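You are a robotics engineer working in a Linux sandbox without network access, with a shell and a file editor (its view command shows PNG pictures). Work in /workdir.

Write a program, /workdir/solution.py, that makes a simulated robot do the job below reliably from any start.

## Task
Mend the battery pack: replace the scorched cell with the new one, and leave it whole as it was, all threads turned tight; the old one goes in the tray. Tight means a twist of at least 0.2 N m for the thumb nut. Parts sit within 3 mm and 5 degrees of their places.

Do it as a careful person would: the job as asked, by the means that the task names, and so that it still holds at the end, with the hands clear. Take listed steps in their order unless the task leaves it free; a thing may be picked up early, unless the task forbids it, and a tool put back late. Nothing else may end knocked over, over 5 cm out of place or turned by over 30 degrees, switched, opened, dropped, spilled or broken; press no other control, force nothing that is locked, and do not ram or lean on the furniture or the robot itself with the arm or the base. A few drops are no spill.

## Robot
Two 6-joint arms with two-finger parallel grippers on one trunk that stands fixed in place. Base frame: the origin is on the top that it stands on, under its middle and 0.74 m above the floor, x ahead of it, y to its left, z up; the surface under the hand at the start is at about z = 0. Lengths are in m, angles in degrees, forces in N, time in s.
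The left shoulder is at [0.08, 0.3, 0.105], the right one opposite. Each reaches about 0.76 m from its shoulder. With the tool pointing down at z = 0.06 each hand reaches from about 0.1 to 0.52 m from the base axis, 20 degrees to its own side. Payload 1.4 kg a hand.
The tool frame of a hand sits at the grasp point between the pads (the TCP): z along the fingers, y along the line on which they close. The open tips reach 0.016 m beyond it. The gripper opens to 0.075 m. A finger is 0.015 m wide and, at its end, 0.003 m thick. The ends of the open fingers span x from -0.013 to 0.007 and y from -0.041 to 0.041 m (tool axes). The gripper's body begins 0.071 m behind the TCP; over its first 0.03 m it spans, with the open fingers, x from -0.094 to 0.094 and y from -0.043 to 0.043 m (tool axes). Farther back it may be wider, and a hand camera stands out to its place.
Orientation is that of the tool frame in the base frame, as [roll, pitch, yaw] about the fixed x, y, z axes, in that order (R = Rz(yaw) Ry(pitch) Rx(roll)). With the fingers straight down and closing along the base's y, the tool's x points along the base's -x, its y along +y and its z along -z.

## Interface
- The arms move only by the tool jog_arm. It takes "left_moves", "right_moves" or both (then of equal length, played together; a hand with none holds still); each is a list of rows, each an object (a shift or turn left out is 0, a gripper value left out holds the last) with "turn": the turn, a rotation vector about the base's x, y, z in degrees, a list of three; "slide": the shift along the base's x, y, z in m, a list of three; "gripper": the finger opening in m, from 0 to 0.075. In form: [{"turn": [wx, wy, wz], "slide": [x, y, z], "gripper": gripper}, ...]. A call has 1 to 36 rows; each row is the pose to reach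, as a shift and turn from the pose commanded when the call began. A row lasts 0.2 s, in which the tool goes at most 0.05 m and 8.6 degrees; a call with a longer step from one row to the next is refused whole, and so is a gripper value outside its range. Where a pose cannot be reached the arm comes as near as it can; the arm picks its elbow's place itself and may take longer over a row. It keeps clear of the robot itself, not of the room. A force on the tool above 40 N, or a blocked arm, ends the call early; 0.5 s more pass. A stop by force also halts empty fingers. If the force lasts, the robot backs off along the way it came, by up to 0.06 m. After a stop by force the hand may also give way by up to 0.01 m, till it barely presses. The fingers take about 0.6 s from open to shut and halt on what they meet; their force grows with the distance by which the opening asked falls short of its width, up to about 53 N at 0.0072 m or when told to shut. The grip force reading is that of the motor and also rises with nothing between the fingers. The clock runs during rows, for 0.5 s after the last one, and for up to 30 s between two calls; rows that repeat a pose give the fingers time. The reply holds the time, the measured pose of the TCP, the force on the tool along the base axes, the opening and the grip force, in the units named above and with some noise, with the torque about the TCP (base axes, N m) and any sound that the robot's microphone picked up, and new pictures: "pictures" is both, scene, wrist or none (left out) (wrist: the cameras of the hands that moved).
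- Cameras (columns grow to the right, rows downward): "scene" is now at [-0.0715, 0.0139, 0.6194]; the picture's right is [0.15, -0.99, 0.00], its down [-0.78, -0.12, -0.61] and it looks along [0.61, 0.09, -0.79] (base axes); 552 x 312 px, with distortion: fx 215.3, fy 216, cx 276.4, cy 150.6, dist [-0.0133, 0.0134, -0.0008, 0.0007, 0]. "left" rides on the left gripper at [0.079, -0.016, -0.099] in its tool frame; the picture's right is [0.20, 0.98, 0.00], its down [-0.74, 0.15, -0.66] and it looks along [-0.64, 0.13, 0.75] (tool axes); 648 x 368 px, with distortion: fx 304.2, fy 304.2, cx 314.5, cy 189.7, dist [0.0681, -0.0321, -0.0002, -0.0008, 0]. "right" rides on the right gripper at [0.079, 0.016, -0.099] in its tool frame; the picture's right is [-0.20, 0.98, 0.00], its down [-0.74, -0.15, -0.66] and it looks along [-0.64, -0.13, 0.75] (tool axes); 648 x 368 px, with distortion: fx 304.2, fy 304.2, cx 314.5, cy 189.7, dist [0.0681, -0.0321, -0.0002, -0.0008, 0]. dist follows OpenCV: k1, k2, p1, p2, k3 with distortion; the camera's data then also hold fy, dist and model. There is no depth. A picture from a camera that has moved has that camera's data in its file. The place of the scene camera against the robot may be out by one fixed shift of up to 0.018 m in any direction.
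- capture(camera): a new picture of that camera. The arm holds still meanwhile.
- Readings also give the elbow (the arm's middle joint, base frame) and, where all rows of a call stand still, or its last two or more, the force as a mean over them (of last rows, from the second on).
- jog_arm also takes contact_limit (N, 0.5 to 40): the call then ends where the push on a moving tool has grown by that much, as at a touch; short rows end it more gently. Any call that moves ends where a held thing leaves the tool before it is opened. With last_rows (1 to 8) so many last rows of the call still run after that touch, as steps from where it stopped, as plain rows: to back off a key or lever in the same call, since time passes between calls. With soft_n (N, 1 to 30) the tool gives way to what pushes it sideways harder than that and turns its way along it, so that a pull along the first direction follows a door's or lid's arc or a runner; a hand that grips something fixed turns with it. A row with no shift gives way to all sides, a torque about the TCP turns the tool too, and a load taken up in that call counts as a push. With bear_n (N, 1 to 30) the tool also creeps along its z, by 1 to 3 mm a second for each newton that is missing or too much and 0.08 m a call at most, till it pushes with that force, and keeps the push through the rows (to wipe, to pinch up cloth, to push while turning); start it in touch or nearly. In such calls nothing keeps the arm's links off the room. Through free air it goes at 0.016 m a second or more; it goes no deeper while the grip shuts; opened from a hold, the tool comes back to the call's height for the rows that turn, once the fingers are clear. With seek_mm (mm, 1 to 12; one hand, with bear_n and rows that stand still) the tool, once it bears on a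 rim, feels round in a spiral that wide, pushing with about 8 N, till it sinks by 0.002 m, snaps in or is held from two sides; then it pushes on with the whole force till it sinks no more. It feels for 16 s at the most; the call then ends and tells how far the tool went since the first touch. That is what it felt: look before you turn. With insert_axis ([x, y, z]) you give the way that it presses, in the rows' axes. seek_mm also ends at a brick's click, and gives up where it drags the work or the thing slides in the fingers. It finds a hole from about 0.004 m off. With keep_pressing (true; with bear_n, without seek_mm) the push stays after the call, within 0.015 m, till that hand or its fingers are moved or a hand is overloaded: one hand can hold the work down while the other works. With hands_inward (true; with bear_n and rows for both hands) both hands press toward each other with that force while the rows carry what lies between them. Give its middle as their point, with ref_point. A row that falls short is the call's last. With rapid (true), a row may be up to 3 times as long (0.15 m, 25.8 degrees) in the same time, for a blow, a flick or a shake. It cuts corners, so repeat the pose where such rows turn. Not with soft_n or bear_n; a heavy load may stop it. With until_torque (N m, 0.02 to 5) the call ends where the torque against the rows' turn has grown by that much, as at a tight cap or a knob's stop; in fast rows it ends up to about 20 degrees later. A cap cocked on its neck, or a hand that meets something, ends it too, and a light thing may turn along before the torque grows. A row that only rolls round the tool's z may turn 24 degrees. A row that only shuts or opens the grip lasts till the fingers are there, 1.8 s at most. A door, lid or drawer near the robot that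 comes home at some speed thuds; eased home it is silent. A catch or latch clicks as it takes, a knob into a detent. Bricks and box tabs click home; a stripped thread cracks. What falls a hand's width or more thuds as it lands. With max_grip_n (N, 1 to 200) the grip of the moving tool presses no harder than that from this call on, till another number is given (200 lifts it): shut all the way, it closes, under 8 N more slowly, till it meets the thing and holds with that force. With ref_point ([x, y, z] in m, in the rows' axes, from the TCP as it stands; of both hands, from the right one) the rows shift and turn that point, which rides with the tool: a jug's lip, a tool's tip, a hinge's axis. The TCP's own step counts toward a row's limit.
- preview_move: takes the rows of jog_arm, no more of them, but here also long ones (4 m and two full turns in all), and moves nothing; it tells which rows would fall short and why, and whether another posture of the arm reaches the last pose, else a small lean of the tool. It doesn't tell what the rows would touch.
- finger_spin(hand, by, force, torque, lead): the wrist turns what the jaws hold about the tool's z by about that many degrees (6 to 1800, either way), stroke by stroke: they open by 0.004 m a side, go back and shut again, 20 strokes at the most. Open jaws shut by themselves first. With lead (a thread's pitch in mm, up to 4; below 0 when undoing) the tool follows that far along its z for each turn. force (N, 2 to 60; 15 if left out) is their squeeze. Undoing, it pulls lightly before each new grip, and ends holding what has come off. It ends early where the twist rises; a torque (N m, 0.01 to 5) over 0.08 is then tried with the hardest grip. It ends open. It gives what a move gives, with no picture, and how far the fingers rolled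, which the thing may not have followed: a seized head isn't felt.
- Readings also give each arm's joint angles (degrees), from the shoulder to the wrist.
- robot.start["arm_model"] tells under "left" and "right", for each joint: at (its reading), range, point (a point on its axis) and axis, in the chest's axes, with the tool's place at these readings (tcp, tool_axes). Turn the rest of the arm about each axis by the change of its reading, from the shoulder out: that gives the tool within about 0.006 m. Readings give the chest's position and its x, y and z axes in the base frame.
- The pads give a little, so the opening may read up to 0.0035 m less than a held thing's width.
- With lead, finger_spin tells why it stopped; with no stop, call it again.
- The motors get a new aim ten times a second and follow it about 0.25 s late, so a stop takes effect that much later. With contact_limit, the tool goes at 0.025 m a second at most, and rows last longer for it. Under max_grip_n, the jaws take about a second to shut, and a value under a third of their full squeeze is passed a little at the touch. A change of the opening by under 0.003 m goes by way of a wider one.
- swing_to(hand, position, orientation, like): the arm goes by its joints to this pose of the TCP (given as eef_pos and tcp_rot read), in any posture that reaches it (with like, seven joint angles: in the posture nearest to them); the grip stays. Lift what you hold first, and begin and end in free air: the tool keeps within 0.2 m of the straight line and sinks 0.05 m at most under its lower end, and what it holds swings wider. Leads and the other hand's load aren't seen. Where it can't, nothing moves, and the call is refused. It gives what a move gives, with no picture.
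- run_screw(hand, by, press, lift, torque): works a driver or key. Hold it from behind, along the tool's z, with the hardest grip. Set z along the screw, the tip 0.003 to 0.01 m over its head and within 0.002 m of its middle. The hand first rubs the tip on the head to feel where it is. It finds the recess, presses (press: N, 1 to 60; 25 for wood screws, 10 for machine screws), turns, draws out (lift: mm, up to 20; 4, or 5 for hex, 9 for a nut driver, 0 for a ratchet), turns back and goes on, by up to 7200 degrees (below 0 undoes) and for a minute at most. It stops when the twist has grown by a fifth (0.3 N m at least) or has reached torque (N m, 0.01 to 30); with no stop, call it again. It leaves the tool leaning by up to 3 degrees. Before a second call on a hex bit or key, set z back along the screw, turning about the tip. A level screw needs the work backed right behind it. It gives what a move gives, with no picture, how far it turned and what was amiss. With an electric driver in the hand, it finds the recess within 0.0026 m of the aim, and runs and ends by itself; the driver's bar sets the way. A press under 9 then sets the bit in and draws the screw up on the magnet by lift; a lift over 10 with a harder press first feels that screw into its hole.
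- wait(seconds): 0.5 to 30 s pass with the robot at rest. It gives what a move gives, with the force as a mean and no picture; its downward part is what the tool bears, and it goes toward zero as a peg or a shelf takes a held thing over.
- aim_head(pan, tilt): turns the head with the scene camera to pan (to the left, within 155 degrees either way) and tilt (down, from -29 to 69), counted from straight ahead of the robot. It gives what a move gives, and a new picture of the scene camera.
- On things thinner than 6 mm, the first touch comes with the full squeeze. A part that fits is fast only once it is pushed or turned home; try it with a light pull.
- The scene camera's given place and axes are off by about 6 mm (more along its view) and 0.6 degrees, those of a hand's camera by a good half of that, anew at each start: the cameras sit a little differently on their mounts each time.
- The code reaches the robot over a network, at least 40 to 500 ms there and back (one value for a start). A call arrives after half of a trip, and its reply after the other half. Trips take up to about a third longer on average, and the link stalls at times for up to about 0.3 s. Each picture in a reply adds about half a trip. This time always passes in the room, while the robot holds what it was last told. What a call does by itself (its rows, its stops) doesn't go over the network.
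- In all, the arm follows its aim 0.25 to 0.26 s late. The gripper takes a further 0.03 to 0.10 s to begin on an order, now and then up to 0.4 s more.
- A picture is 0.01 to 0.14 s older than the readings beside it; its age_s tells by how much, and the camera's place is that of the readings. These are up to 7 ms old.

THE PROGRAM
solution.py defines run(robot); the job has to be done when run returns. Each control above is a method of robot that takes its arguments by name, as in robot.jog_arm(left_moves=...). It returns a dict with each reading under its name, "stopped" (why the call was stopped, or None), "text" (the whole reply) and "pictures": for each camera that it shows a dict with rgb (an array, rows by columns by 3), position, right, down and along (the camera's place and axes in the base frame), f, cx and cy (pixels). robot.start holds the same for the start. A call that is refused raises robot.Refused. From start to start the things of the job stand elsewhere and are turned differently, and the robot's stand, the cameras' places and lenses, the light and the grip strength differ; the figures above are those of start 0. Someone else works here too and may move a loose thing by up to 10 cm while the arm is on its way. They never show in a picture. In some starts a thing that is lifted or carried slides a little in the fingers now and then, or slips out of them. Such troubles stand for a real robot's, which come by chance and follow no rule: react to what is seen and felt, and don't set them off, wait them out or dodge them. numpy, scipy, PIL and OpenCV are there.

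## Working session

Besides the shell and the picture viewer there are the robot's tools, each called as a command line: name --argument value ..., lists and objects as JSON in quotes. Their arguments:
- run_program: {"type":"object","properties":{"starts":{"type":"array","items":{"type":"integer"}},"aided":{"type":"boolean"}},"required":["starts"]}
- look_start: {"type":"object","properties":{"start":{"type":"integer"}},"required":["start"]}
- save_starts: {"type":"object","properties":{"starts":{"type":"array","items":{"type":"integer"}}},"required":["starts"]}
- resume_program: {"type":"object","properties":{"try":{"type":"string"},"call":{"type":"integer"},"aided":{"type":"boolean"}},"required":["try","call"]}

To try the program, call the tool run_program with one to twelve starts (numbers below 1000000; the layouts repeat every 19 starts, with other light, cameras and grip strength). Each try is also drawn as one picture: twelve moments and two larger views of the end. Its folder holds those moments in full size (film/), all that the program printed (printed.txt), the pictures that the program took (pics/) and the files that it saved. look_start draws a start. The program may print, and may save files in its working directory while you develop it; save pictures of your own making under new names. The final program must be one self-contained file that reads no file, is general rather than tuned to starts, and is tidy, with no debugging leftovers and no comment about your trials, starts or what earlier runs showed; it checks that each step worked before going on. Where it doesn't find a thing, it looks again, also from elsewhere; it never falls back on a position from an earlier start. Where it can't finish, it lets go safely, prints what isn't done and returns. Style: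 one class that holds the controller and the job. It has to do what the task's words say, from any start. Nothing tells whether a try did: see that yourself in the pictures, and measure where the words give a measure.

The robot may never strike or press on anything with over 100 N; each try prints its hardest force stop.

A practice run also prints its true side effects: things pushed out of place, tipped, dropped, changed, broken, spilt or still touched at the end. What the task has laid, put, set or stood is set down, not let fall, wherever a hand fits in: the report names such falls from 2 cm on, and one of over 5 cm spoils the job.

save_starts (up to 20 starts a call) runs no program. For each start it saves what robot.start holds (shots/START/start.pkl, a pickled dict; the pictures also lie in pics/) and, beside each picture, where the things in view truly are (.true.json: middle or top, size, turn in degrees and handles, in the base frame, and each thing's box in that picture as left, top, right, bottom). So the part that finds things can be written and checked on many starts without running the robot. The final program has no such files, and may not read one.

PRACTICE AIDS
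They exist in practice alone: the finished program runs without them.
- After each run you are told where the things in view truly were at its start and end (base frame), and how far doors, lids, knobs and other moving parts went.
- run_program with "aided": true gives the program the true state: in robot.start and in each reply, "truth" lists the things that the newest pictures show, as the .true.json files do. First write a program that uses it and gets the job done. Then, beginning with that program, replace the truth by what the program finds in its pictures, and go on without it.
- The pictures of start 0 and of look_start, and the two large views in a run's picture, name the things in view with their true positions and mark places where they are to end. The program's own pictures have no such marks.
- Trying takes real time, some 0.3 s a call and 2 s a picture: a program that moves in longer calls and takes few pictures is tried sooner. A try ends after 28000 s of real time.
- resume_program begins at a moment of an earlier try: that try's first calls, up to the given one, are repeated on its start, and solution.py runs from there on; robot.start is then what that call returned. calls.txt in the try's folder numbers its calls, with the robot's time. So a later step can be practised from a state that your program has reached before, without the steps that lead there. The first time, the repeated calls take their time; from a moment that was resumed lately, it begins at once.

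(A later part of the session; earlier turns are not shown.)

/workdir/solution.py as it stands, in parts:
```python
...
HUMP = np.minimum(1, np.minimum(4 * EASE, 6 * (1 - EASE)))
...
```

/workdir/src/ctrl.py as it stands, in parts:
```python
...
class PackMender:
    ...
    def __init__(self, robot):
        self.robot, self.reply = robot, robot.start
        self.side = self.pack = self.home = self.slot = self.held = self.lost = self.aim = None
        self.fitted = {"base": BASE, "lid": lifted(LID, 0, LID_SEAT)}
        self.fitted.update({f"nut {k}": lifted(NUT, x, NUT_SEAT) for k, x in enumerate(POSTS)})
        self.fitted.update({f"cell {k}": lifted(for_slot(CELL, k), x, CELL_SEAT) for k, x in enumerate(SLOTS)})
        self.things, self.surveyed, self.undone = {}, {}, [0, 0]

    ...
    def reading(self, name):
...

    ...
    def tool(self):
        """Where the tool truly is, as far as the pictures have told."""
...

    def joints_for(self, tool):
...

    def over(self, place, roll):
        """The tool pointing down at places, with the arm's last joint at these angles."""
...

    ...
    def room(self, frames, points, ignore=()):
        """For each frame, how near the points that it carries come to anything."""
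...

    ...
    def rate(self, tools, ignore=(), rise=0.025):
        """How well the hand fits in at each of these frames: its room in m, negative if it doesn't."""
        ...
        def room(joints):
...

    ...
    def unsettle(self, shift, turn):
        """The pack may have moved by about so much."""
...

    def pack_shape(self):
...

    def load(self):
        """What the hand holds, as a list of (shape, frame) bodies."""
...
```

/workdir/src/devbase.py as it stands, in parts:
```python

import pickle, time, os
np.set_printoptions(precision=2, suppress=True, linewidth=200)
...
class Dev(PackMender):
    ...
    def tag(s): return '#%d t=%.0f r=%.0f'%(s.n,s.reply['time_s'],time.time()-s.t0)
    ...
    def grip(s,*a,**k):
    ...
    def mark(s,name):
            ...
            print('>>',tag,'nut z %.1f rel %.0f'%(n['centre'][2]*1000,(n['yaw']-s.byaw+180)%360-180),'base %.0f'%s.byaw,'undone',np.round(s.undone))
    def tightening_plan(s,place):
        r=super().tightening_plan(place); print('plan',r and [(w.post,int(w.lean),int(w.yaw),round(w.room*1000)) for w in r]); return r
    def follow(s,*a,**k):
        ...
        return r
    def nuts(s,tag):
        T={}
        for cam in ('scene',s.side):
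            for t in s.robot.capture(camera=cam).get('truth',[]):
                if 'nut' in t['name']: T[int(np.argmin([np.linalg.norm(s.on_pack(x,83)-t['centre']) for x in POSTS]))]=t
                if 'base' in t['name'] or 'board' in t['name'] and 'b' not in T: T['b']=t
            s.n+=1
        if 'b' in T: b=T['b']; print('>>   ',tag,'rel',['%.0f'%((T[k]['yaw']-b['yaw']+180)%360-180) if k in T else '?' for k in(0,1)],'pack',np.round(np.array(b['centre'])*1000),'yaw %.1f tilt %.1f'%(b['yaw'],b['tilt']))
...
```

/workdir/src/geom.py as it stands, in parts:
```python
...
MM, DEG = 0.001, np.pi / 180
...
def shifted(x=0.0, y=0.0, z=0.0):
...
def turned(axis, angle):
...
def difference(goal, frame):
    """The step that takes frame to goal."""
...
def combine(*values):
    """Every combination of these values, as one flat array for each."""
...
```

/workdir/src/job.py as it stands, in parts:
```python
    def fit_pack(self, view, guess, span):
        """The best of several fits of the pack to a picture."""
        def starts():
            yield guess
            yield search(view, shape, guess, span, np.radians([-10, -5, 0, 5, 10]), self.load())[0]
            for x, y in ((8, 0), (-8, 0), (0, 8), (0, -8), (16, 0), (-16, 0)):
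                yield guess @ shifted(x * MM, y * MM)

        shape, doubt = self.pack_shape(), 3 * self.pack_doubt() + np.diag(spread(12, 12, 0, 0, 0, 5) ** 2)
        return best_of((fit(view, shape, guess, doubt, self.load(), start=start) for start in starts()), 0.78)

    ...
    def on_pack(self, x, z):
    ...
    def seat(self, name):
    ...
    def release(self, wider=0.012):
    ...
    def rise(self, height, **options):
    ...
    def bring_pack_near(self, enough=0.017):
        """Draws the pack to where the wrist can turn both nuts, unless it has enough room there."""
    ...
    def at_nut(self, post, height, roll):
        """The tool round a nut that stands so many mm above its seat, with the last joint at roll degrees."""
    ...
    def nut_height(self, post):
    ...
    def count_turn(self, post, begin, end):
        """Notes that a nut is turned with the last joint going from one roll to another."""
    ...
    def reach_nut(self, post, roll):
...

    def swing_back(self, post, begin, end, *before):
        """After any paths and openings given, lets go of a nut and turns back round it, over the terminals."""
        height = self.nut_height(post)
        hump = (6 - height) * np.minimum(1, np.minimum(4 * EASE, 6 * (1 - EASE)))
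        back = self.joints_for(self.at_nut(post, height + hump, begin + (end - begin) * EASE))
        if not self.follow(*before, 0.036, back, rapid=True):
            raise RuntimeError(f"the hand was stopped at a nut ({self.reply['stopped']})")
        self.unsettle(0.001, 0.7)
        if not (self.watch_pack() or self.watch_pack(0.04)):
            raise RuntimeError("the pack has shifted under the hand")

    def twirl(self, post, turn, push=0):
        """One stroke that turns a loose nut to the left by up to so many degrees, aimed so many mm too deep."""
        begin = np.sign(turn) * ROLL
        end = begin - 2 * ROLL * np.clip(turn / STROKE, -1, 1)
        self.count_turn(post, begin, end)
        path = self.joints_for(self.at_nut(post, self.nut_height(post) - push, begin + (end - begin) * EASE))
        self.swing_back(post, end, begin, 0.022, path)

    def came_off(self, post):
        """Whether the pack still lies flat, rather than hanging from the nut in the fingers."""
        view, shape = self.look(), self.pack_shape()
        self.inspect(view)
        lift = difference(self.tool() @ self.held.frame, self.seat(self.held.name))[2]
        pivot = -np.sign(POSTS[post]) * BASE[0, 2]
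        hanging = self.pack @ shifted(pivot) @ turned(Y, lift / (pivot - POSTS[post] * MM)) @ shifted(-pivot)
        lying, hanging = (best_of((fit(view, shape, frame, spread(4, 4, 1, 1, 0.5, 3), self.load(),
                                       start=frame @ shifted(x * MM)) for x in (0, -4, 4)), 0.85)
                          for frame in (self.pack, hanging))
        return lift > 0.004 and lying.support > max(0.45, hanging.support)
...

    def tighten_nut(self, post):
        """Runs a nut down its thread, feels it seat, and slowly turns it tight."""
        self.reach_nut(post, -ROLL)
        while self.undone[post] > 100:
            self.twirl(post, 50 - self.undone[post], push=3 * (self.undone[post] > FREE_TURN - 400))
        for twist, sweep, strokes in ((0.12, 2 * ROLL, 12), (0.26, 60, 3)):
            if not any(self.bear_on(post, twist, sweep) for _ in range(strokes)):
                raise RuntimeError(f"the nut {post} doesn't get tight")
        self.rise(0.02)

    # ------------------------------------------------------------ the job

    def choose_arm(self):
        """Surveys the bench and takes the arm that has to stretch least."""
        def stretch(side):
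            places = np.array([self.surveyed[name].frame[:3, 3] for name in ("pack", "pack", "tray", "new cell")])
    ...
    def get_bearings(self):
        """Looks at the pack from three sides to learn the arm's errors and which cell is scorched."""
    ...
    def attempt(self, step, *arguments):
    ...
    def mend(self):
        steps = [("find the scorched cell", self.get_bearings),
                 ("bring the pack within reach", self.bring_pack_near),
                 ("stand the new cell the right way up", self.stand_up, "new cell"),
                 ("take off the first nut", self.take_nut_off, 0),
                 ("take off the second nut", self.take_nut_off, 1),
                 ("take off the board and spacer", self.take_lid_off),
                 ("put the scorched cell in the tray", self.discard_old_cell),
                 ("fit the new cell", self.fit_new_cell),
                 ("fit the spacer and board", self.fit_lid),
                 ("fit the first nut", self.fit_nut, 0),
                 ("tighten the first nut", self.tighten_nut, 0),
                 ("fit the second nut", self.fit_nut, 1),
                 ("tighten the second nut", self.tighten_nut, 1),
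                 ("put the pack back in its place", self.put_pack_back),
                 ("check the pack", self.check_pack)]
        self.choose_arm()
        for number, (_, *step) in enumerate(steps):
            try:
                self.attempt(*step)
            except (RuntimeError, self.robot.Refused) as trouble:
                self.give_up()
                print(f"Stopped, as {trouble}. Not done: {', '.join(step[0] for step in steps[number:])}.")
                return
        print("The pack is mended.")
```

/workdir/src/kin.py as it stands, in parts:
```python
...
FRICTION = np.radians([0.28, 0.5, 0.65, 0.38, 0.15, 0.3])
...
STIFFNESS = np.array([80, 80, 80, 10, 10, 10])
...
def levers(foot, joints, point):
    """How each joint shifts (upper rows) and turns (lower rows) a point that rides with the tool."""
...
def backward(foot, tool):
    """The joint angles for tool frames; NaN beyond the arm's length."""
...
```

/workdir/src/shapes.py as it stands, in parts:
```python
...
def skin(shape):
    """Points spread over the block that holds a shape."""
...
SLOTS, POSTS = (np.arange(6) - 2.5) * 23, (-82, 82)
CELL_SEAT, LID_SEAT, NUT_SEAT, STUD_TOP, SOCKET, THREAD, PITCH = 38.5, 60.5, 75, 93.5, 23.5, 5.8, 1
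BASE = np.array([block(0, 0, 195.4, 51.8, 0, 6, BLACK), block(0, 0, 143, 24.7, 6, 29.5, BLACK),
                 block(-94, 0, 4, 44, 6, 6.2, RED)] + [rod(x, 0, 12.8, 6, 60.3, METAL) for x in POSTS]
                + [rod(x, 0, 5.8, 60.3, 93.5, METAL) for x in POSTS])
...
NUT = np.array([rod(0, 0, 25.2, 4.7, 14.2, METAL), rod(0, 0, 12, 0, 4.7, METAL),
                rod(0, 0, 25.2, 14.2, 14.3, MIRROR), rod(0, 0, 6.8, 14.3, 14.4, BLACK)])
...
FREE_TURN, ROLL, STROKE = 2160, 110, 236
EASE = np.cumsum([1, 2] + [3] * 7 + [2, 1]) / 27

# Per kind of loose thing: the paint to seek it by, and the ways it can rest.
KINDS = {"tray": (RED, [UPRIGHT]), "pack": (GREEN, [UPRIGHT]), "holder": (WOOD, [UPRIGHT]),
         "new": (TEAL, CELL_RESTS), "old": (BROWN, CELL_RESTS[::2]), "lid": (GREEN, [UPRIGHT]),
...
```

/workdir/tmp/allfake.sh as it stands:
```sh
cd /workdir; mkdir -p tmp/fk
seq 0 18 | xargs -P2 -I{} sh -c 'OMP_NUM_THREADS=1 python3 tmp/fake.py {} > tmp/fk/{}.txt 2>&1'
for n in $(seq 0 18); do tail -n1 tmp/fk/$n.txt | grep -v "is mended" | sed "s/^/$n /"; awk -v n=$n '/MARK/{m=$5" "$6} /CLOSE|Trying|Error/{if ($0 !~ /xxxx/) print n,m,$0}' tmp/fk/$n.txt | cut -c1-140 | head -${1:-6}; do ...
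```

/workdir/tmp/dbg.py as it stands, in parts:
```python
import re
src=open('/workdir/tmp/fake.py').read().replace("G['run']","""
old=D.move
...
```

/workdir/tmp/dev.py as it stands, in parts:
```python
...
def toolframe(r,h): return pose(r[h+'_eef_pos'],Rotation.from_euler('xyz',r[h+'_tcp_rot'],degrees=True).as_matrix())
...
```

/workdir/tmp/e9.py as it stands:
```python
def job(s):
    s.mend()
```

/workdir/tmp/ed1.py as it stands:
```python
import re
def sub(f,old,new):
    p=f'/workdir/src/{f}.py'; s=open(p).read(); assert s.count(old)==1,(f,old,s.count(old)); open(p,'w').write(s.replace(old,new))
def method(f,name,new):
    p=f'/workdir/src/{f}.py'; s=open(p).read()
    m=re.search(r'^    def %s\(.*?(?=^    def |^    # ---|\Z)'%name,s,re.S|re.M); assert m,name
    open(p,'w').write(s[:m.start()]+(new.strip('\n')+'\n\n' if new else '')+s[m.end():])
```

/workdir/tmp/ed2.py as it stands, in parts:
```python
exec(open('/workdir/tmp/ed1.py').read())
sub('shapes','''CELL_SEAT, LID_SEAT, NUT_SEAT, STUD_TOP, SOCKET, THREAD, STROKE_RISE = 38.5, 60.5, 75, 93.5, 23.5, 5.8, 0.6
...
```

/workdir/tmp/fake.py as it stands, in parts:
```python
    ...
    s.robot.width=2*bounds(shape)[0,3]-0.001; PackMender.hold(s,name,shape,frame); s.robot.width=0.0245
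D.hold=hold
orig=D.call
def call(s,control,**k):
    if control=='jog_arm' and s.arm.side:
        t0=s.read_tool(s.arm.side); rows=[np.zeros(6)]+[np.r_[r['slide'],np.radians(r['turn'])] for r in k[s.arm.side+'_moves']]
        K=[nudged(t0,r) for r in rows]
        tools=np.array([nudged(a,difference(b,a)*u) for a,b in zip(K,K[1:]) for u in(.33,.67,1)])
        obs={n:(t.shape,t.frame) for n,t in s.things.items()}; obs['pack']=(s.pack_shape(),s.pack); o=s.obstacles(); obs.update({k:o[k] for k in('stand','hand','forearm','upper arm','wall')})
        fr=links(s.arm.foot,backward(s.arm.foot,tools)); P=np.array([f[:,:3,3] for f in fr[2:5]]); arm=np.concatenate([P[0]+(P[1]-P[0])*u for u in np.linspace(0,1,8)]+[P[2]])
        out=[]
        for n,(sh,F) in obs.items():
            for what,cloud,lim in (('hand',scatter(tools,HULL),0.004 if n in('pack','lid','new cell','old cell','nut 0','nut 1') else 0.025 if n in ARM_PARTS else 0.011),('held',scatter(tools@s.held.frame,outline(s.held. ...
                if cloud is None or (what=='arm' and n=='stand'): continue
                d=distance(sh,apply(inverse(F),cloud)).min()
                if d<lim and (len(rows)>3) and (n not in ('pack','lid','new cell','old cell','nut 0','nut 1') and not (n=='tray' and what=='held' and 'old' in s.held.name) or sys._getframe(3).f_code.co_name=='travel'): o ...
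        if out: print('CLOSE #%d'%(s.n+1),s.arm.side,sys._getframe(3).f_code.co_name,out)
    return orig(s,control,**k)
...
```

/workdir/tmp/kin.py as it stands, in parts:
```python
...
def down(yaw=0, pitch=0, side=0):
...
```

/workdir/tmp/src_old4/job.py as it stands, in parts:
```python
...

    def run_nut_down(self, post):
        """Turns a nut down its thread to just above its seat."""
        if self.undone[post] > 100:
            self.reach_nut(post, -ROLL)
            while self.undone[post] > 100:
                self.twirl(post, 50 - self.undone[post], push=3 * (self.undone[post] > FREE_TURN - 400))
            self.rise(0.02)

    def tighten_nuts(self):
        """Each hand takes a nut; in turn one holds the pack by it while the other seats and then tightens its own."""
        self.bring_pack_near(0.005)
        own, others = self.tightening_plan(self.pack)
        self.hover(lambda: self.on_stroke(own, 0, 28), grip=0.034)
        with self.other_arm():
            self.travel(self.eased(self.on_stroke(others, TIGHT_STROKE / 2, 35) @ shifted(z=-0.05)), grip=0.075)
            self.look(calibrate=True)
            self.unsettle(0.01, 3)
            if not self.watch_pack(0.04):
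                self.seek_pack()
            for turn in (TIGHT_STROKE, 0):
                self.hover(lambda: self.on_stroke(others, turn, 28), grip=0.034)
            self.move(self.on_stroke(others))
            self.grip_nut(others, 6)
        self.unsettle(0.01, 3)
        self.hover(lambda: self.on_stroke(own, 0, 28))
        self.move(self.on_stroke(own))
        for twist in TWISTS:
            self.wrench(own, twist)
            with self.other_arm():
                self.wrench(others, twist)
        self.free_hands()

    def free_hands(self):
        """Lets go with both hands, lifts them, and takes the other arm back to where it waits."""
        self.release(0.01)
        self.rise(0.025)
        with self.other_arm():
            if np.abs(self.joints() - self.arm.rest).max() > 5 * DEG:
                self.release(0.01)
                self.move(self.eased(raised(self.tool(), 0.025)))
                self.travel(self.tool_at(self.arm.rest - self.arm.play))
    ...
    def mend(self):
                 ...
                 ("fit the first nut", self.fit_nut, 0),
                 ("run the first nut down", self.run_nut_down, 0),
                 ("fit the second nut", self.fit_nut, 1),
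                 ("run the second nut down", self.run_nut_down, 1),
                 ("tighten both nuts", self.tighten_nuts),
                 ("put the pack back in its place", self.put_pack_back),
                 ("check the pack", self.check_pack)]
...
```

```bash
cd /workdir; sed -i 's/s\.arm\./s./g; s/for k in(.stand.,.hand.,.forearm.,.upper arm.,.wall.)/for k in("stand","idle hand","wall")/; s/0.025 if n in ARM_PARTS else //' tmp/fake.py
python3 - <<'E'
exec(open('/workdir/tmp/ed1.py').read())
method('job','swing_back','')
method('job','twirl','''
    def twirl(self, post, turn, push=0):
        """One stroke that turns a loose nut to the left by up to so many degrees, aimed so many mm too deep.

        The fingers then let go and swing back round the nut, over the terminals.
        """
        begin = np.sign(turn) * ROLL
        end = begin - 2 * ROLL * np.clip(turn / STROKE, -1, 1)
        self.count_turn(post, begin, end)
        height = self.nut_height(post)
        forth = self.joints_for(self.at_nut(post, height - push, begin + (end - begin) * EASE))
        back = self.joints_for(self.at_nut(post, height + (6 - height) * HUMP, end + (begin - end) * EASE))
        if not self.follow(0.022, forth, 0.036, back, rapid=True):
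            raise RuntimeError(f"the hand was stopped at a nut ({self.reply['stopped']})")
        self.unsettle(0.001, 0.7)
        if not (self.watch_pack() or self.watch_pack(0.04)):
            raise RuntimeError("the pack has shifted under the hand")
''')
method('job','bear_on','''
    def run_nut_down(self, post):
        """Turns a nut down its thread, by count, to somewhat above its seat."""
        if self.undone[post] > 100:
            self.reach_nut(post, -ROLL)
            while self.undone[post] > 100:
                self.twirl(post, 50 - self.undone[post], push=3 * (self.undone[post] > FREE_TURN - 400))
            self.rise(0.02)

    def wrench(self, post, force, first):
        """One stroke that turns a nut to the right, with the pack pressed to the bench through it by a force.

        The camera checks, after the first so many degrees and then often, whether the pack slides along. If so,
        the nut resists with more than the bench's friction, and the pack is turned back by it.
        Gives the degrees that the nut has gone, and whether the pack slid.
        """
        def play(path):
            if not self.follow(path, touch=True):
                raise RuntimeError(f"the hand was stopped at a nut ({self.reply['stopped']})")

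        self.reach_nut(post, -ROLL)
        turns, before, slid = np.arange(0, 226, 5), self.pack, 0
        joints = self.joints_for(self.at_nut(post, 0.5, -ROLL) @ turned(Z, turns * DEG))
        spot = self.on_pack(INWARD * POSTS[post], NUT_SEAT)
        press = -force * np.array([levers(self.foot + self.shift, angles + self.offsets, spot)[2]
                                   for angles in joints]) / STIFFNESS
        if abs(self.grip(0) + 0.0015 - 2 * NUT[0, 2]) > 0.004:
            raise RuntimeError(f"the fingers missed the nut {post}")
        if force:
            play(joints[0] + RAMP * press[0])
        stops = np.flatnonzero(turns >= first)[::4]
        for last, now in zip([0, *stops], stops):
            play((joints + press)[last + 1:now + 1])
            self.unsettle(0.004, 4)
            if not self.watch_pack(0.04):
                raise RuntimeError("the pack can't be made out from the nut")
            slid = difference(before, self.pack)[5] / DEG
            if slid > 6:
                break
        if force:
            play(joints[now] + (1 - RAMP) * press[now])
        if slid > 6:
            play(joints[:now][::-1][:round(slid / 5)])
            self.pack = before
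            self.unsettle(0.004, 4)
        self.release(0.011)
        self.rise(0.02)
        return turns[now] - slid, slid > 6
''')
method('job','tighten_nut','''
    def tighten_nut(self, post):
        """Seats a nut, as far as the loose pack holds by its weight, and turns it on with the pack pressed down."""
        self.bring_pack_near(0.005)
        if self.wound[post] is None and not any(self.wrench(post, 0, 20)[1] for _ in range(5)):
            raise RuntimeError(f"the nut {post} doesn't reach its seat")
        self.wound[post] = self.wound[post] or 0
        for _ in range(3):
            gone, slid = self.wrench(post, PRESS, max(20, 60 - self.wound[post]))
            self.wound[post] = self.wound[post] + gone if slid else 0
            if self.wound[post] > 45:
                return
        if self.wound[post] < 25:
            raise RuntimeError(f"the nut {post} doesn't get tight")
''')
sub('ctrl','self.things, self.surveyed, self.undone = {}, {}, [0, 0]','self.things, self.surveyed, self.undone, self.wound = {}, {}, [0, 0], [None, None]')
sub('shapes','EASE = np.cumsum([1, 2] + [3] * 7 + [2, 1]) / 27\n','EASE = np.cumsum([1, 2] + [3] * 7 + [2, 1]) / 27\nHUMP = np.minimum(1, np.minimum(4 * EASE, 6 * (1 - EASE)))\nPRESS, INWARD, RAMP = 25, 0.75, np.linspace(0, 1, 8)[1:, None]\n')
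sub('job','''("tighten the first nut", self.tighten_nut, 0),''','''("run the first nut down", self.run_nut_down, 0),''')
sub('job','''("tighten the second nut", self.tighten_nut, 1),''','''("run the second nut down", self.run_nut_down, 1),
                 ("tighten the first nut", self.tighten_nut, 0),
                 ("tighten the second nut", self.tighten_nut, 1),''')
sub('job','np.radians([-10, -5, 0, 5, 10]), self.load())[0]','turns, self.load())[0]')
sub('job','''        shape, doubt = self.pack_shape(), 3 *''','''        turns = np.arange(-2, 3) * 5 * DEG if span < 0.03 else np.arange(-5, 6) * 5 * DEG
        shape, doubt = self.pack_shape(), 3 *''')
s=open('/workdir/src/devbase.py').read()
a=s.index("    def tightening_plan"); b=s.index("    def nuts(")
s=s[:a]+'''    def wrench(s,post,force,first):
        r=super().wrench(post,force,first); print('>> wrench',post,force,first,'gone %.0f'%r[0],r[1])
        if s.true: s.nuts('')
        return r
    def watch_pack(s,*a):
        if sys._getframe(1).f_code.co_name=='wrench': t=s.tool(); print('   >',s.tag(),'z %.1f'%(t[2,3]*1000),'F',s.reading('contact_force'),'T',s.reading('ft_torque'),'gap',s.reading('finger_gap'),'across %.0f'%np.degrees(np.arcsin(abs(t[:3,1]@s.pack[:3,1]))))
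        return super().watch_pack(*a)
'''+s[b:]
s=s.replace("import pickle, time, os","import pickle, time, os, sys")
open('/workdir/src/devbase.py','w').write(s)
E
grep -n "def work_room" -A26 src/job.py
```

```text
355:    def work_room(self, places):
356-        """For each place of the pack, the hand's room while it turns the nuts."""
357-        score = np.full(len(places), np.inf)
358-        for x, roll in zip(*combine(POSTS, [0, -110, 110, -55, 55])):
359-            left = score > 0
360-            nuts = (places[left] @ shifted(x * MM, 0, (NUT_SEAT + 24) * MM))[:, :3, 3]
361-            score[left] = np.minimum(score[left], self.rate(self.over(nuts, roll * DEG), ["pack", "new cell"], 0.028))
362-        return score
363-
364-    def bring_pack_near(self, enough=0.017):
365-        """Draws the pack to where the wrist can turn both nuts, unless it has enough room there."""
366-        if self.work_room(self.pack[None])[0] > enough:
367-            return
368-        x, y, turn = combine(*[np.arange(-0.2, 0.21, 0.02)] * 2, np.arange(-60, 61, 15) * DEG)
369-        places = flat(x + self.pack[0, 3], y + self.pack[1, 3], turn + heading(self.pack))
370-        ends = scatter(places, np.array([[-0.1, 0, 0], [0.1, 0, 0]]))
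371-        score = np.minimum(self.work_room(places), self.room(places, skin(BASE), ["pack"])).clip(None, 0.03)
372-        score[~on_bench(ends[..., 0], ends[..., 1]).all(1)] = -1
373-        order = np.argsort(0.1 * np.hypot(x, y) + 0.008 * abs(turn) - score)
374-        for place in places[order[score[order] > 0.012]][:150]:
375-            if self.carry_plan(place)[1] > 0.008:
376-                return self.carry_pack(place)
377-        raise RuntimeError("there is no place where the hand could turn the nuts")
378-
379-    def put_pack_back(self):
380-        if np.linalg.norm(difference(self.home, self.pack) * [1, 1, 0, 0, 0, 0.1]) > 0.012:
381-            self.carry_pack(self.home)
```

```bash
cd /workdir; python3 - <<'E'
exec(open('/workdir/tmp/ed1.py').read())
method('job','work_room','''
    def work_room(self, places):
        """For each place of the pack, the hand's room while it turns the nuts, and the pack's to slide round them."""
        passing = ["pack", "new cell", "nut 0"]
        score = np.full(len(places), np.inf)
        for x, turn in zip(*combine(POSTS, [-14, -28])):
            swung = places @ shifted(x * MM) @ turned(Z, turn * DEG) @ shifted(-x * MM)
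            score = np.minimum(score, self.room(swung, skin(BASE), passing) + 0.012)
        for x, roll in zip(*combine(POSTS, [0, -110, 110, -55, 55])):
            left = score > 0
            nuts = (places[left] @ shifted(x * MM, 0, (NUT_SEAT + 24) * MM))[:, :3, 3]
            score[left] = np.minimum(score[left], self.rate(self.over(nuts, roll * DEG), passing, 0.028))
        return score
''')
E
sed -i 's/passing = \["pack", "new cell", "nut 0"\]/passing = ["pack", "new cell"]/' src/job.py
cat > tmp/e15.py <<'E'
def job(s):
    global INWARD, PRESS
    s.choose_arm(); s.get_bearings(); s.attempt(s.bring_pack_near); s.mark('near')
    k=int(s.pack[0,3]*1e4)
    for post in (k%2,1-k%2):
        INWARD,PRESS=[(1,25),(0.75,25)][k//2%2]; print('>> variant',INWARD,PRESS)
        s.attempt(s.tighten_nut,post)
    print('RESULT wound',s.wound)
E
python3 - <<'E'
s=open('/workdir/tmp/fake.py').read()
s=s.replace("D.hold=hold\n","""D.hold=hold
def wp(s,*a):
    f=sys._getframe(1)
    if f.f_code.co_name=='wrench' and f.f_locals['now']>=12:
        x=POSTS[f.f_locals['post']]*MM; s.pack=s.pack@shifted(x)@turned(Z,-15*DEG)@shifted(-x)
    return True
D.watch_pack=wp; D.nuts=lambda s,t:None
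""")
open('/workdir/tmp/fake.py','w').write(s)
E
python3 tmp/mk.py tmp/e9.py; time bash tmp/allfake.sh 4; grep -c "carry_pack\|grip 0.000" tmp/fk/*.txt | tr '\n' ' '
```

```text
0 run_nut_down 1 CLOSE #179 left travel ['hand-pack 1']
1 run_nut_down 1 CLOSE #187 left travel ['hand-pack 2']
1 tighten_nut 1 CLOSE #250 left wrench ['hand-leaflet 10']
1 tighten_nut 1 CLOSE #261 left wrench ['hand-leaflet 10']
2 run_nut_down 0 CLOSE #143 right travel ['hand-pack 1']
2 run_nut_down 1 CLOSE #176 right travel ['hand-pack 3']
3 run_nut_down 1 CLOSE #166 right travel ['hand-pack 2']
4 run_nut_down 1 CLOSE #180 right travel ['hand-pack 1']
5 run_nut_down 1 CLOSE #187 left travel ['hand-pack 1']
5 tighten_nut 0 CLOSE #220 left wrench ['hand-holder 11']
5 tighten_nut 0 CLOSE #221 left wrench ['hand-holder 8']
5 tighten_nut 0 CLOSE #229 left wrench ['hand-holder 11']
6 run_nut_down 1 CLOSE #180 right travel ['hand-pack 1']
7 stand_up new CLOSE #23 right travel ['hand-stand 10']
7 run_nut_down 1 CLOSE #179 right travel ['hand-pack 1']
8 run_nut_down 0 CLOSE #143 left travel ['hand-pack 1']
9 run_nut_down 1 CLOSE #177 right travel ['hand-pack 1']
10 run_nut_down 1 CLOSE #166 right travel ['hand-pack 2']
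11 run_nut_down 1 CLOSE #175 right travel ['hand-pack 1']
12 run_nut_down 1 CLOSE #184 left travel ['hand-pack 1']
13 run_nut_down 0 CLOSE #146 right travel ['hand-pack 1']
13 run_nut_down 1 CLOSE #179 right travel ['hand-pack 2']
14 stand_up new CLOSE #24 right travel ['hand-stand 11']
14 run_nut_down 1 CLOSE #179 right travel ['hand-pack 1']
15 run_nut_down 1 CLOSE #181 right travel ['hand-pack 2']
16 run_nut_down 0 CLOSE #135 right travel ['hand-pack 2']
16 run_nut_down 1 CLOSE #167 right travel ['hand-pack 3']
17 run_nut_down 0 CLOSE #152 right travel ['hand-pack 1']
18 run_nut_down 1 CLOSE #186 left travel ['hand-pack 1']
tmp/fk/0.txt:16 tmp/fk/1.txt:19 tmp/fk/10.txt:14 tmp/fk/11.txt:18 tmp/fk/12.txt:19 tmp/fk/13.txt:18 tmp/fk/14.txt:18 tmp/fk/15.txt:18 tmp/fk/16.txt:16 tmp/fk/17.txt:19 tmp/fk/18.txt:19 tmp/fk/2.txt:16 tmp/fk/3.txt:16 tmp/fk/4.txt:18 tmp/fk/5.txt:19 tmp/fk/6.txt:18 tmp/fk/7.txt:18 tmp/fk/8.txt:18 tmp/fk/9.txt:18 
real	3m24.741s
user	6m5.721s
sys	0m19.662s
```

```bash
cd /workdir; python3 tmp/mk.py tmp/e15.py
```

```text
(no output)
```

run_program --starts '[24,3,29,16]' --aided true

```text
start 24: the program ran to its end; ended at 245 s after 96 calls; force stops 0; side effects: none; picture: runs/027_start24/film.png
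truly, at the start (base frame, m): pack base middle [0.277, 0.023, 0.047], turned -131.0 degrees; cell middle [0.269, -0.1, 0.033], turned -139.0 degrees; cell spacer middle [0.277, 0.023, 0.067], turned -131.0 degrees; contact board middle [0.277, 0.023, 0.081], turned -131.0 degrees; thumb nut middle [0.331, 0.085, 0.083], turned -131.0 degrees; thumb nut middle [0.224, -0.039, 0.083], turned -131.0 degrees; pack scrap top [0.481, 0.085, 0.004], turned -135.0 degrees; leaflet middle [0.398, -0.302, 0.133], turned -130.0 degrees; cell holder middle [0.431, 0.219, 0.012], turned -135.0 degrees; tray middle [0.481, 0.085, 0.018], turned -135.0 degrees
truly, at the end (base frame, m): pack base middle [0.269, 0.028, 0.047], turned -151.0 degrees; cell middle [0.269, -0.1, 0.033], turned -139.0 degrees; cell spacer middle [0.269, 0.028, 0.067], turned -151.0 degrees; contact board middle [0.269, 0.028, 0.081], turned -151.0 degrees; thumb nut middle [0.341, 0.068, 0.083], turned 160.0 degrees; thumb nut middle [0.197, -0.011, 0.083], turned 101.0 degrees; pack scrap top [0.481, 0.085, 0.004], turned -135.0 degrees; leaflet middle [0.398, -0.302, 0.133], turned -130.0 degrees; tray middle [0.481, 0.085, 0.018], turned -135.0 degrees; cell holder middle [0.431, 0.219, 0.012], turned -135.0 degrees
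RESULT wound [np.float64(51.661950461540364), np.float64(123.418667968

start 3: the program ran to its end; ended at 184 s after 83 calls; force stops 0; side effects: none; picture: runs/027_start3/film.png
truly, at the start (base frame, m): pack base middle [0.347, -0.276, 0.047], turned -48.0 degrees; cell middle [0.329, -0.14, 0.033], turned 104.0 degrees; cell spacer middle [0.347, -0.276, 0.067], turned -48.0 degrees; contact board middle [0.347, -0.276, 0.081], turned -48.0 degrees; thumb nut middle [0.292, -0.215, 0.083], turned -48.0 degrees; thumb nut middle [0.402, -0.336, 0.083], turned -48.0 degrees; pack scrap top [0.304, 0.021, 0.004], turned -45.0 degrees; tray middle [0.304, 0.021, 0.018], turned -45.0 degrees; cell holder middle [0.17, -0.028, 0.012], turned -45.0 degrees; leaflet middle [0.706, -0.157, 0.133], turned -63.0 degrees
truly, at the end (base frame, m): pack base middle [0.291, -0.286, 0.047], turned -75.0 degrees; cell middle [0.276, -0.23, 0.038], turned -75.0 degrees; cell middle [0.282, -0.252, 0.038], turned -75.0 degrees; cell middle [0.288, -0.275, 0.038], turned -75.0 degrees; cell middle [0.329, -0.14, 0.033], turned 104.0 degrees; cell middle [0.299, -0.319, 0.038], turned -75.0 degrees; cell middle [0.305, -0.341, 0.038], turned -75.0 degrees; cell spacer middle [0.291, -0.286, 0.067], turned -75.0 degrees; contact board middle [0.291, -0.286, 0.081], turned -75.0 degrees; thumb nut middle [0.27, -0.206, 0.083], turned 177.0 degrees; thumb nut middle [0.312, -0.365, 0.083], turned -111.0 degrees; scorched cell middle [0.294, -0.297, 0.038], turned -75.0 degrees; pack scrap top [0.304, 0.021, 0.004], turned -45.0 degrees; tray middle [0.304, 0.021, 0.018], turned -45.0 degrees; cell holder middle [0.17, -0.028, 0.012], turned -45.0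 degrees; leaflet middle [0.706, -0.157, 0.133], turned -63.0 degrees
RESULT wound [np.float64(121.05883646256532), np.float64(49.5326944749

start 29: the program ran to its end; ended at 177 s after 71 calls; force stops 0; side effects: none; picture: runs/027_start29/film.png
truly, at the start (base frame, m): pack base middle [0.3, -0.205, 0.047], turned -38.0 degrees; cell middle [0.424, -0.147, 0.033], turned 142.0 degrees; cell spacer middle [0.3, -0.205, 0.067], turned -38.0 degrees; contact board middle [0.3, -0.205, 0.081], turned -38.0 degrees; thumb nut middle [0.236, -0.154, 0.083], turned -38.0 degrees; thumb nut middle [0.364, -0.256, 0.083], turned -38.0 degrees; pack scrap top [0.396, -0.014, 0.004], turned -59.0 degrees; tray middle [0.396, -0.014, 0.018], turned -59.0 degrees; cell holder middle [0.17, 0.042, 0.012], turned -45.0 degrees; leaflet middle [0.669, -0.017, 0.133], turned -48.0 degrees
truly, at the end (base frame, m): pack base middle [0.314, -0.196, 0.047], turned -60.0 degrees; cell middle [0.286, -0.146, 0.038], turned -60.0 degrees; cell middle [0.297, -0.166, 0.038], turned -60.0 degrees; cell middle [0.309, -0.186, 0.038], turned -60.0 degrees; cell middle [0.424, -0.147, 0.033], turned 142.0 degrees; cell spacer middle [0.315, -0.196, 0.067], turned -60.0 degrees; contact board middle [0.315, -0.196, 0.081], turned -60.0 degrees; thumb nut middle [0.274, -0.125, 0.083], turned -140.0 degrees; tray middle [0.396, -0.014, 0.018], turned -59.0 degrees; cell holder middle [0.17, 0.042, 0.012], turned -45.0 degrees; leaflet middle [0.669, -0.017, 0.133], turned -48.0 degrees
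RESULT wound [np.float64(80.67137660587994), np.float64(93.42163850250

start 16: the program ran to its end; ended at 224 s after 104 calls; force stops 3, the hardest at 40 N; side effects: none; picture: runs/027_start16/film.png
truly, at the start (base frame, m): pack base middle [0.293, -0.233, 0.047], turned -94.0 degrees; cell middle [0.297, -0.176, 0.038], turned -94.0 degrees; cell middle [0.295, -0.199, 0.038], turned -94.0 degrees; cell middle [0.294, -0.222, 0.038], turned -94.0 degrees; cell middle [0.427, -0.178, 0.033], turned 152.0 degrees; cell middle [0.291, -0.268, 0.038], turned -94.0 degrees; cell middle [0.289, -0.291, 0.038], turned -94.0 degrees; cell spacer middle [0.293, -0.233, 0.067], turned -94.0 degrees; contact board middle [0.293, -0.233, 0.081], turned -94.0 degrees; thumb nut middle [0.299, -0.151, 0.083], turned -94.0 degrees; thumb nut middle [0.288, -0.315, 0.083], turned -94.0 degrees; scorched cell middle [0.292, -0.245, 0.038], turned -94.0 degrees; pack scrap top [0.339, 0.057, 0.004], turned -45.0 degrees; tray middle [0.339, 0.057, 0.018], turned -45.0 degrees; cell holder middle [0.205, 0.007, 0.012], turned -45.0 degrees; leaflet middle [0.703, -0.17, 0.133], turned -53.0 degrees
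truly, at the end (base frame, m): pack base middle [0.28, -0.234, 0.047], turned -109.0 degrees; cell middle [0.299, -0.18, 0.038], turned -109.0 degrees; cell middle [0.291, -0.202, 0.038], turned -109.0 degrees; cell middle [0.284, -0.223, 0.038], turned -109.0 degrees; cell middle [0.427, -0.178, 0.033], turned 152.0 degrees; cell middle [0.269, -0.267, 0.038], turned -109.0 degrees; cell middle [0.261, -0.289, 0.038], turned -109.0 degrees; cell spacer middle [0.28, -0.234, 0.067], turned -109.0 degrees; contact board middle [0.28, -0.234, 0.081], turned -109.0 degrees; thumb nut middle [0.307, -0.157, 0.083], turned 158.0 degrees; thumb nut middle [0.254, -0.312, 0.083], turned -146.0 degrees; scorched cell middle [0.276, -0.245, 0.038], turned -109.0 degrees; pack scrap top [0.339, 0.057, 0.004], turned -45.0 degrees; tray middle [0.339, 0.057, 0.018], turned -45.0 degrees; cell holder middle [0.205, 0.007, 0.012], turned -45.0 degrees
Trying again: the hand was stopped at a nut (stopped in row 3 (right h | Trying again: the hand was stopped at a nut (stopped in row 8 (right h | Trying again: the hand was stopped at a nut (stopped in row 8 (right h | RESULT wound [np.float64(56.303744158240136), np.float64(46.0807305866
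```

```bash
cd /workdir; for n in 24 3 29 16; do echo == $n; grep -E "^>>|^   >|Error|Trying|!!|poor" runs/027_start$n/log.txt | cut -c1-150; done
```

```text
== 24
>> variant 0.75 25
   > #28 t=85 r=124 z 97.9 F [0.3, 0.2, -0.8] T [0.0, -0.01, 0.1] gap 0.0239 across 69
>> wrench 1 0 20 gone 3 True
>>     rel ['0', '11'] pack [276.   4.  47.] yaw -147.0 tilt 0.0
   > #41 t=117 r=172 z 94.6 F [0.1, -1.2, 22.3] T [0.6, -0.08, 0.16] gap 0.0237 across 47
   > #43 t=120 r=179 z 98.0 F [2.4, -2.1, 23.3] T [0.69, -0.15, 0.2] gap 0.0237 across 29
   > #45 t=123 r=186 z 97.4 F [-0.3, 1.2, 20.8] T [0.61, -0.28, 0.17] gap 0.0237 across 9
   > #47 t=127 r=197 z 97.3 F [-1.7, 3.5, 22.5] T [0.32, -0.26, 0.36] gap 0.0238 across 10
   > #49 t=131 r=207 z 96.0 F [-1.9, 2.2, 20.0] T [0.52, -0.67, 0.5] gap 0.0239 across 30
>> wrench 1 25 60 gone 123 True
>>     rel ['0', '-107'] pack [280.  -2.  47.] yaw -152.0 tilt 0.0
>> variant 0.75 25
   > #76 t=206 r=308 z 99.2 F [-0.5, 0.6, -0.1] T [-0.06, 0.12, 0.12] gap 0.0231 across 66
>> wrench 0 0 20 gone 0 True
>>     rel ['1', '-108'] pack [269.  25.  47.] yaw -150.0 tilt 0.0
   > #89 t=234 r=354 z 96.1 F [-1.4, 0.0, 24.3] T [0.08, 0.3, 0.2] gap 0.0232 across 77
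>> wrench 0 25 60 gone 52 True
>>     rel ['-49', '-108'] pack [269.  28.  47.] yaw -151.0 tilt 0.0
== 3
>> variant 0.75 25
   > #27 t=83 r=121 z 98.1 F [0.2, -0.1, 0.6] T [-0.01, 0.19, 0.12] gap 0.0234 across 80
>> wrench 0 0 20 gone 3 True
>>     rel ['10', '0'] pack [ 285. -287.   47.] yaw -63.0 tilt 0.0
   > #40 t=106 r=155 z 96.9 F [1.8, -1.2, 23.8] T [-0.06, -0.05, 0.18] gap 0.0234 across 56
   > #42 t=109 r=164 z 98.1 F [0.2, -0.1, 22.3] T [0.01, -0.25, 0.23] gap 0.0234 across 37
   > #44 t=113 r=174 z 97.6 F [1.3, -1.1, 22.3] T [0.12, -0.19, 0.32] gap 0.0234 across 18
   > #46 t=117 r=184 z 97.4 F [1.5, -0.5, 24.0] T [-0.14, -0.09, 0.33] gap 0.0235 across 2
   > #48 t=121 r=196 z 97.0 F [-0.9, 0.2, 20.4] T [-0.11, -0.3, 0.33] gap 0.0235 across 22
>> wrench 0 25 60 gone 121 True
>>     rel ['-107', '0'] pack [ 279. -289.   47.] yaw -66.0 tilt 0.0
>> variant 0.75 25
   > #63 t=149 r=241 z 97.5 F [-3.2, -1.3, -2.9] T [0.09, -0.09, 0.03] gap 0.0231 across 59
>> wrench 1 0 20 gone 1 True
>>     rel ['-107', '6'] pack [ 288. -284.   47.] yaw -72.0 tilt 0.0
   > #76 t=172 r=276 z 93.0 F [3.5, 0.0, 20.9] T [0.4, 0.19, 0.2] gap 0.023 across 27
>> wrench 1 25 60 gone 50 True
>>     rel ['-108', '-36'] pack [ 291. -286.   47.] yaw -75.0 tilt 0.0
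== 29
>> variant 0.75 25
   > #15 t=59 r=83 z 98.1 F [2.7, 0.3, -0.5] T [-0.03, -0.05, 0.09] gap 0.023 across 54
>> wrench 1 0 20 gone 6 True
>>     rel ['0', '7'] pack [ 313. -192.   47.] yaw -52.0 tilt 0.0
   > #28 t=89 r=121 z 92.8 F [-0.1, 1.4, 17.7] T [-0.02, 0.59, 0.05] gap 0.0231 across 29
   > #30 t=93 r=131 z 96.1 F [-1.3, 1.1, 20.4] T [0.1, 0.33, 0.23] gap 0.0231 across 11
   > #32 t=97 r=141 z 96.0 F [0.3, -0.2, 18.6] T [0.27, 0.67, 0.26] gap 0.0231 across 8
>> wrench 1 25 60 gone 93 True
>>     rel ['0', '-77'] pack [ 320. -190.   47.] yaw -57.0 tilt 0.0
>> variant 0.75 25
   > #47 t=130 r=176 z 98.0 F [1.8, -0.4, -0.1] T [-0.04, 0.08, 0.13] gap 0.0236 across 73
>> wrench 0 0 20 gone 1 True
>>     rel ['0', '-78'] pack [ 319. -195.   47.] yaw -58.0 tilt 0.0
   > #60 t=155 r=211 z 96.6 F [-0.2, -1.6, 18.5] T [-0.39, 0.16, 0.14] gap 0.0236 across 70
   > #62 t=159 r=221 z 99.2 F [0.8, 0.2, 22.0] T [-0.46, 0.24, 0.23] gap 0.0236 across 53
   > #64 t=163 r=231 z 98.6 F [-1.4, -0.7, 18.8] T [-0.42, 0.23, 0.27] gap 0.0236 across 35
>> wrench 0 25 60 gone 81 True
>>     rel ['-80', '?'] pack [ 314. -196.   47.] yaw -60.0 tilt 0.0
== 16
>> variant 0.75 25
   > #15 t=58 r=91 z 99.5 F [1.1, 0.7, 4.5] T [-0.15, 0.28, 0.09] gap 0.0235 across 41
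   > #17 t=62 r=97 z 99.7 F [-0.2, -0.6, 3.7] T [-0.14, 0.26, 0.14] gap 0.0235 across 60
   > #19 t=65 r=104 z 99.8 F [1.6, 2.2, 4.7] T [0.0, 0.12, 0.1] gap 0.0235 across 80
>> wrench 0 0 20 gone 50 True
>>     rel ['-42', '0'] pack [ 280. -232.   47.] yaw -103.0 tilt 0.0
   > #32 t=91 r=138 z 95.7 F [-0.3, 0.9, 19.8] T [-0.35, 0.05, 0.16] gap 0.0242 across 71
>> wrench 0 25 60 gone 44 True
>>     rel ['-85', '0'] pack [ 275. -228.   47.] yaw -106.0 tilt 0.0
   > #46 t=118 r=183 z 94.3 F [-0.6, 0.0, 21.8] T [-0.42, 0.13, 0.13] gap 0.0231 across 27
>> wrench 0 25 20 gone 12 True
>>     rel ['-93', '0'] pack [ 272. -226.   47.] yaw -107.0 tilt 0.0
>> variant 0.75 25
   > #59 t=143 r=219 z 97.6 F [0.7, 0.8, 0.0] T [-0.04, 0.02, 0.06] gap 0.0235 across 58
>> wrench 1 0 20 gone 1 True
>>     rel ['-94', '0'] pack [ 272. -227.   47.] yaw -108.0 tilt 0.0
   !! 72 stopped in row 3 (right hand): the force on the tool passed its limit at 40 N (the readings are from after the stop); the commanded pose is n
Trying again: the hand was stopped at a nut (stopped in row 3 (right hand): the force on the tool passed its limit at 40 N (the readings are from afte
   !! 73 None ['stops so far: 1, the hardest at 40 N']
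   !! 74 None ['stops so far: 1, the hardest at 40 N']
   !! 75 None ['stops so far: 1, the hardest at 40 N']
   !! 77 None ['stops so far: 1, the hardest at 40 N']
   !! 78 None ['stops so far: 1, the hardest at 40 N']
   !! 79 None ['stops so far: 1, the hardest at 40 N']
   !! 80 stopped in row 8 (right hand): the force on the tool passed its limit at 40 N (the readings are from after the stop); the commanded pose is n
Trying again: the hand was stopped at a nut (stopped in row 8 (right hand): the force on the tool passed its limit at 40 N (the readings are from afte
   !! 81 None ['stops so far: 2, the hardest at 40 N']
   !! 82 None ['stops so far: 2, the hardest at 40 N']
   !! 83 None ['stops so far: 2, the hardest at 40 N']
   !! 85 None ['stops so far: 2, the hardest at 40 N']
   !! 86 None ['stops so far: 2, the hardest at 40 N']
   !! 87 None ['stops so far: 2, the hardest at 40 N']
   !! 88 stopped in row 8 (right hand): the force on the tool passed its limit at 40 N (the readings are from after the stop); the commanded pose is n
Trying again: the hand was stopped at a nut (stopped in row 8 (right hand): the force on the tool passed its limit at 40 N (the readings are from afte
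   !! 89 None ['stops so far: 3, the hardest at 40 N']
   !! 90 None ['stops so far: 3, the hardest at 40 N']
   !! 91 None ['stops so far: 3, the hardest at 40 N']
   !! 93 None ['stops so far: 3, the hardest at 40 N']
   !! 94 None ['stops so far: 3, the hardest at 40 N']
   !! 95 None ['stops so far: 3, the hardest at 40 N']
   !! 96 None ['stops so far: 3, the hardest at 40 N']
   !! 97 None ['stops so far: 3, the hardest at 40 N']
   > #97 t=211 r=321 z 96.0 F [2.9, 0.4, 19.6] T [0.11, 0.43, 0.2] gap 0.0231 across 82
   !! 99 None ['stops so far: 3, the hardest at 40 N']
   !! 100 None ['stops so far: 3, the hardest at 40 N']
   !! 101 None ['stops so far: 3, the hardest at 40 N']
   !! 102 None ['stops so far: 3, the hardest at 40 N']
>> wrench 1 25 60 gone 46 True
>>     rel ['-93', '-37'] pack [ 280. -234.   47.] yaw -109.0 tilt 0.0
```

```bash
cd /workdir; python3 - <<'E'
exec(open('/workdir/tmp/dev.py').read())
L=pickle.load(open('runs/027_start16/log.pkl','rb'))['log']
foot=np.array([0.06,-0.3,0.105])
for n,c,k,r in L:
    if n in(70,71,72,79,80,87,88,95,96,97,30,31,32):
        q=backward(foot,toolframe(r,'right')); J=levers(foot,q,np.array(r['right_eef_pos']))
        W=np.linalg.inv(J.T)*(FRICTION*STIFFNESS)
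        m=k.get('right_moves',[])
        print(n,len(m),np.degrees(q).round(),r['right_contact_force'],r['right_ft_torque'],'fric F',np.abs(W[:3]).sum(1).round(1),bool(r['stopped']))
        if n in(72,80,96): print('   ',[(np.round(np.array(x['slide'])*1000).astype(int).tolist(),np.round(x['turn']).astype(int).tolist()) for x in m[:9]])
E
```

```text
30 2 [  41.   -5.  114.   68.    1. -110.] [0.1, -0.5, 0.4] [0.0, -0.05, 0.01] fric F [5.6 5.2 3.8] False
31 9 [  41.   -4.  114.   68.    1. -110.] [-0.6, -3.0, 18.4] [-0.1, -0.21, 0.06] fric F [5.6 5.2 3.8] False
32 14 [ 40.   6. 104.  67.   2. -52.] [-0.3, 0.9, 19.8] [-0.35, 0.05, 0.16] fric F [5.9 5.2 3.8] False
70 2 [  11.  -26.  130.   74.    0. -110.] [1.3, -0.6, 0.1] [-0.01, 0.01, 0.0] fric F [5.6 3.7 3.9] False
71 9 [  11.  -26.  131.   75.   -0. -110.] [-0.5, 2.6, 26.1] [0.12, 0.12, -0.04] fric F [5.6 3.7 3.9] False
72 14 [  12.  -25.  129.   74.   -1. -104.] [-1.7, -0.7, 0.1] [0.24, -0.19, -0.05] fric F [5.6 3.7 3.9] True
    [([6, 3, 2], [0, -1, -5]), ([8, 4, 2], [-1, -1, -10]), ([11, 5, 2], [-1, -2, -15]), ([13, 6, 2], [-2, -2, -20]), ([16, 6, 2], [-3, -3, -25]), ([18, 5, 3], [-3, -3, -30]), ([21, 6, 3], [-4, -3, -35]), ([23, 6, 3], [-4, -4, -40]), ([26, 6, 3], [-5, -4, -45])]
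79 2 [  10.  -26.  130.   74.    0. -110.] [1.0, 0.7, 1.1] [-0.05, 0.16, -0.06] fric F [5.5 3.6 3.9] False
80 9 [  10.  -26.  130.   74.    0. -111.] [-0.6, -0.6, 2.8] [0.11, -0.03, 0.0] fric F [5.5 3.6 3.9] True
    [([-11, -2, -10], [0, 4, 0]), ([-17, -1, -15], [0, 5, 0]), ([-23, -1, -19], [0, 7, 0]), ([-29, -1, -24], [0, 9, 0]), ([-35, 0, -28], [0, 11, 0]), ([-41, 0, -31], [0, 12, 0]), ([-47, 0, -35], [1, 14, 0]), ([-47, 0, -35], [1, 14, 0]), ([-42, 0, -32], [1, 13, 0])]
87 2 [  10.  -25.  129.   73.    0. -110.] [0.1, 0.5, 1.6] [-0.06, 0.15, -0.02] fric F [5.5 3.6 3.9] False
88 9 [  10.  -24.  129.   73.   -1. -110.] [-0.9, 1.9, 2.9] [-0.23, 0.09, 0.03] fric F [5.6 3.6 3.9] True
95 2 [   9.  -24.  129.   73.    0. -109.] [1.4, 0.7, 0.7] [-0.11, 0.1, -0.04] fric F [5.6 3.5 3.9] False
96 9 [   9.  -24.  129.   74.    0. -110.] [1.2, 0.1, 19.0] [0.0, 0.08, -0.09] fric F [5.6 3.4 3.9] False
    [([-11, -1, -10], [0, 3, 0]), ([-16, 0, -15], [0, 5, 0]), ([-22, 0, -19], [0, 7, 0]), ([-28, 0, -24], [1, 8, 0]), ([-34, 1, -28], [1, 10, 0]), ([-40, 1, -32], [1, 12, 0]), ([-46, 1, -35], [1, 14, 0]), ([-46, 1, -35], [1, 14, 0]), ([-41, 2, -32], [1, 12, 0])]
97 14 [  8. -14. 123.  69.  -1. -53.] [2.9, 0.4, 19.6] [0.11, 0.43, 0.2] fric F [5.8 2.9 3.9] False
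```

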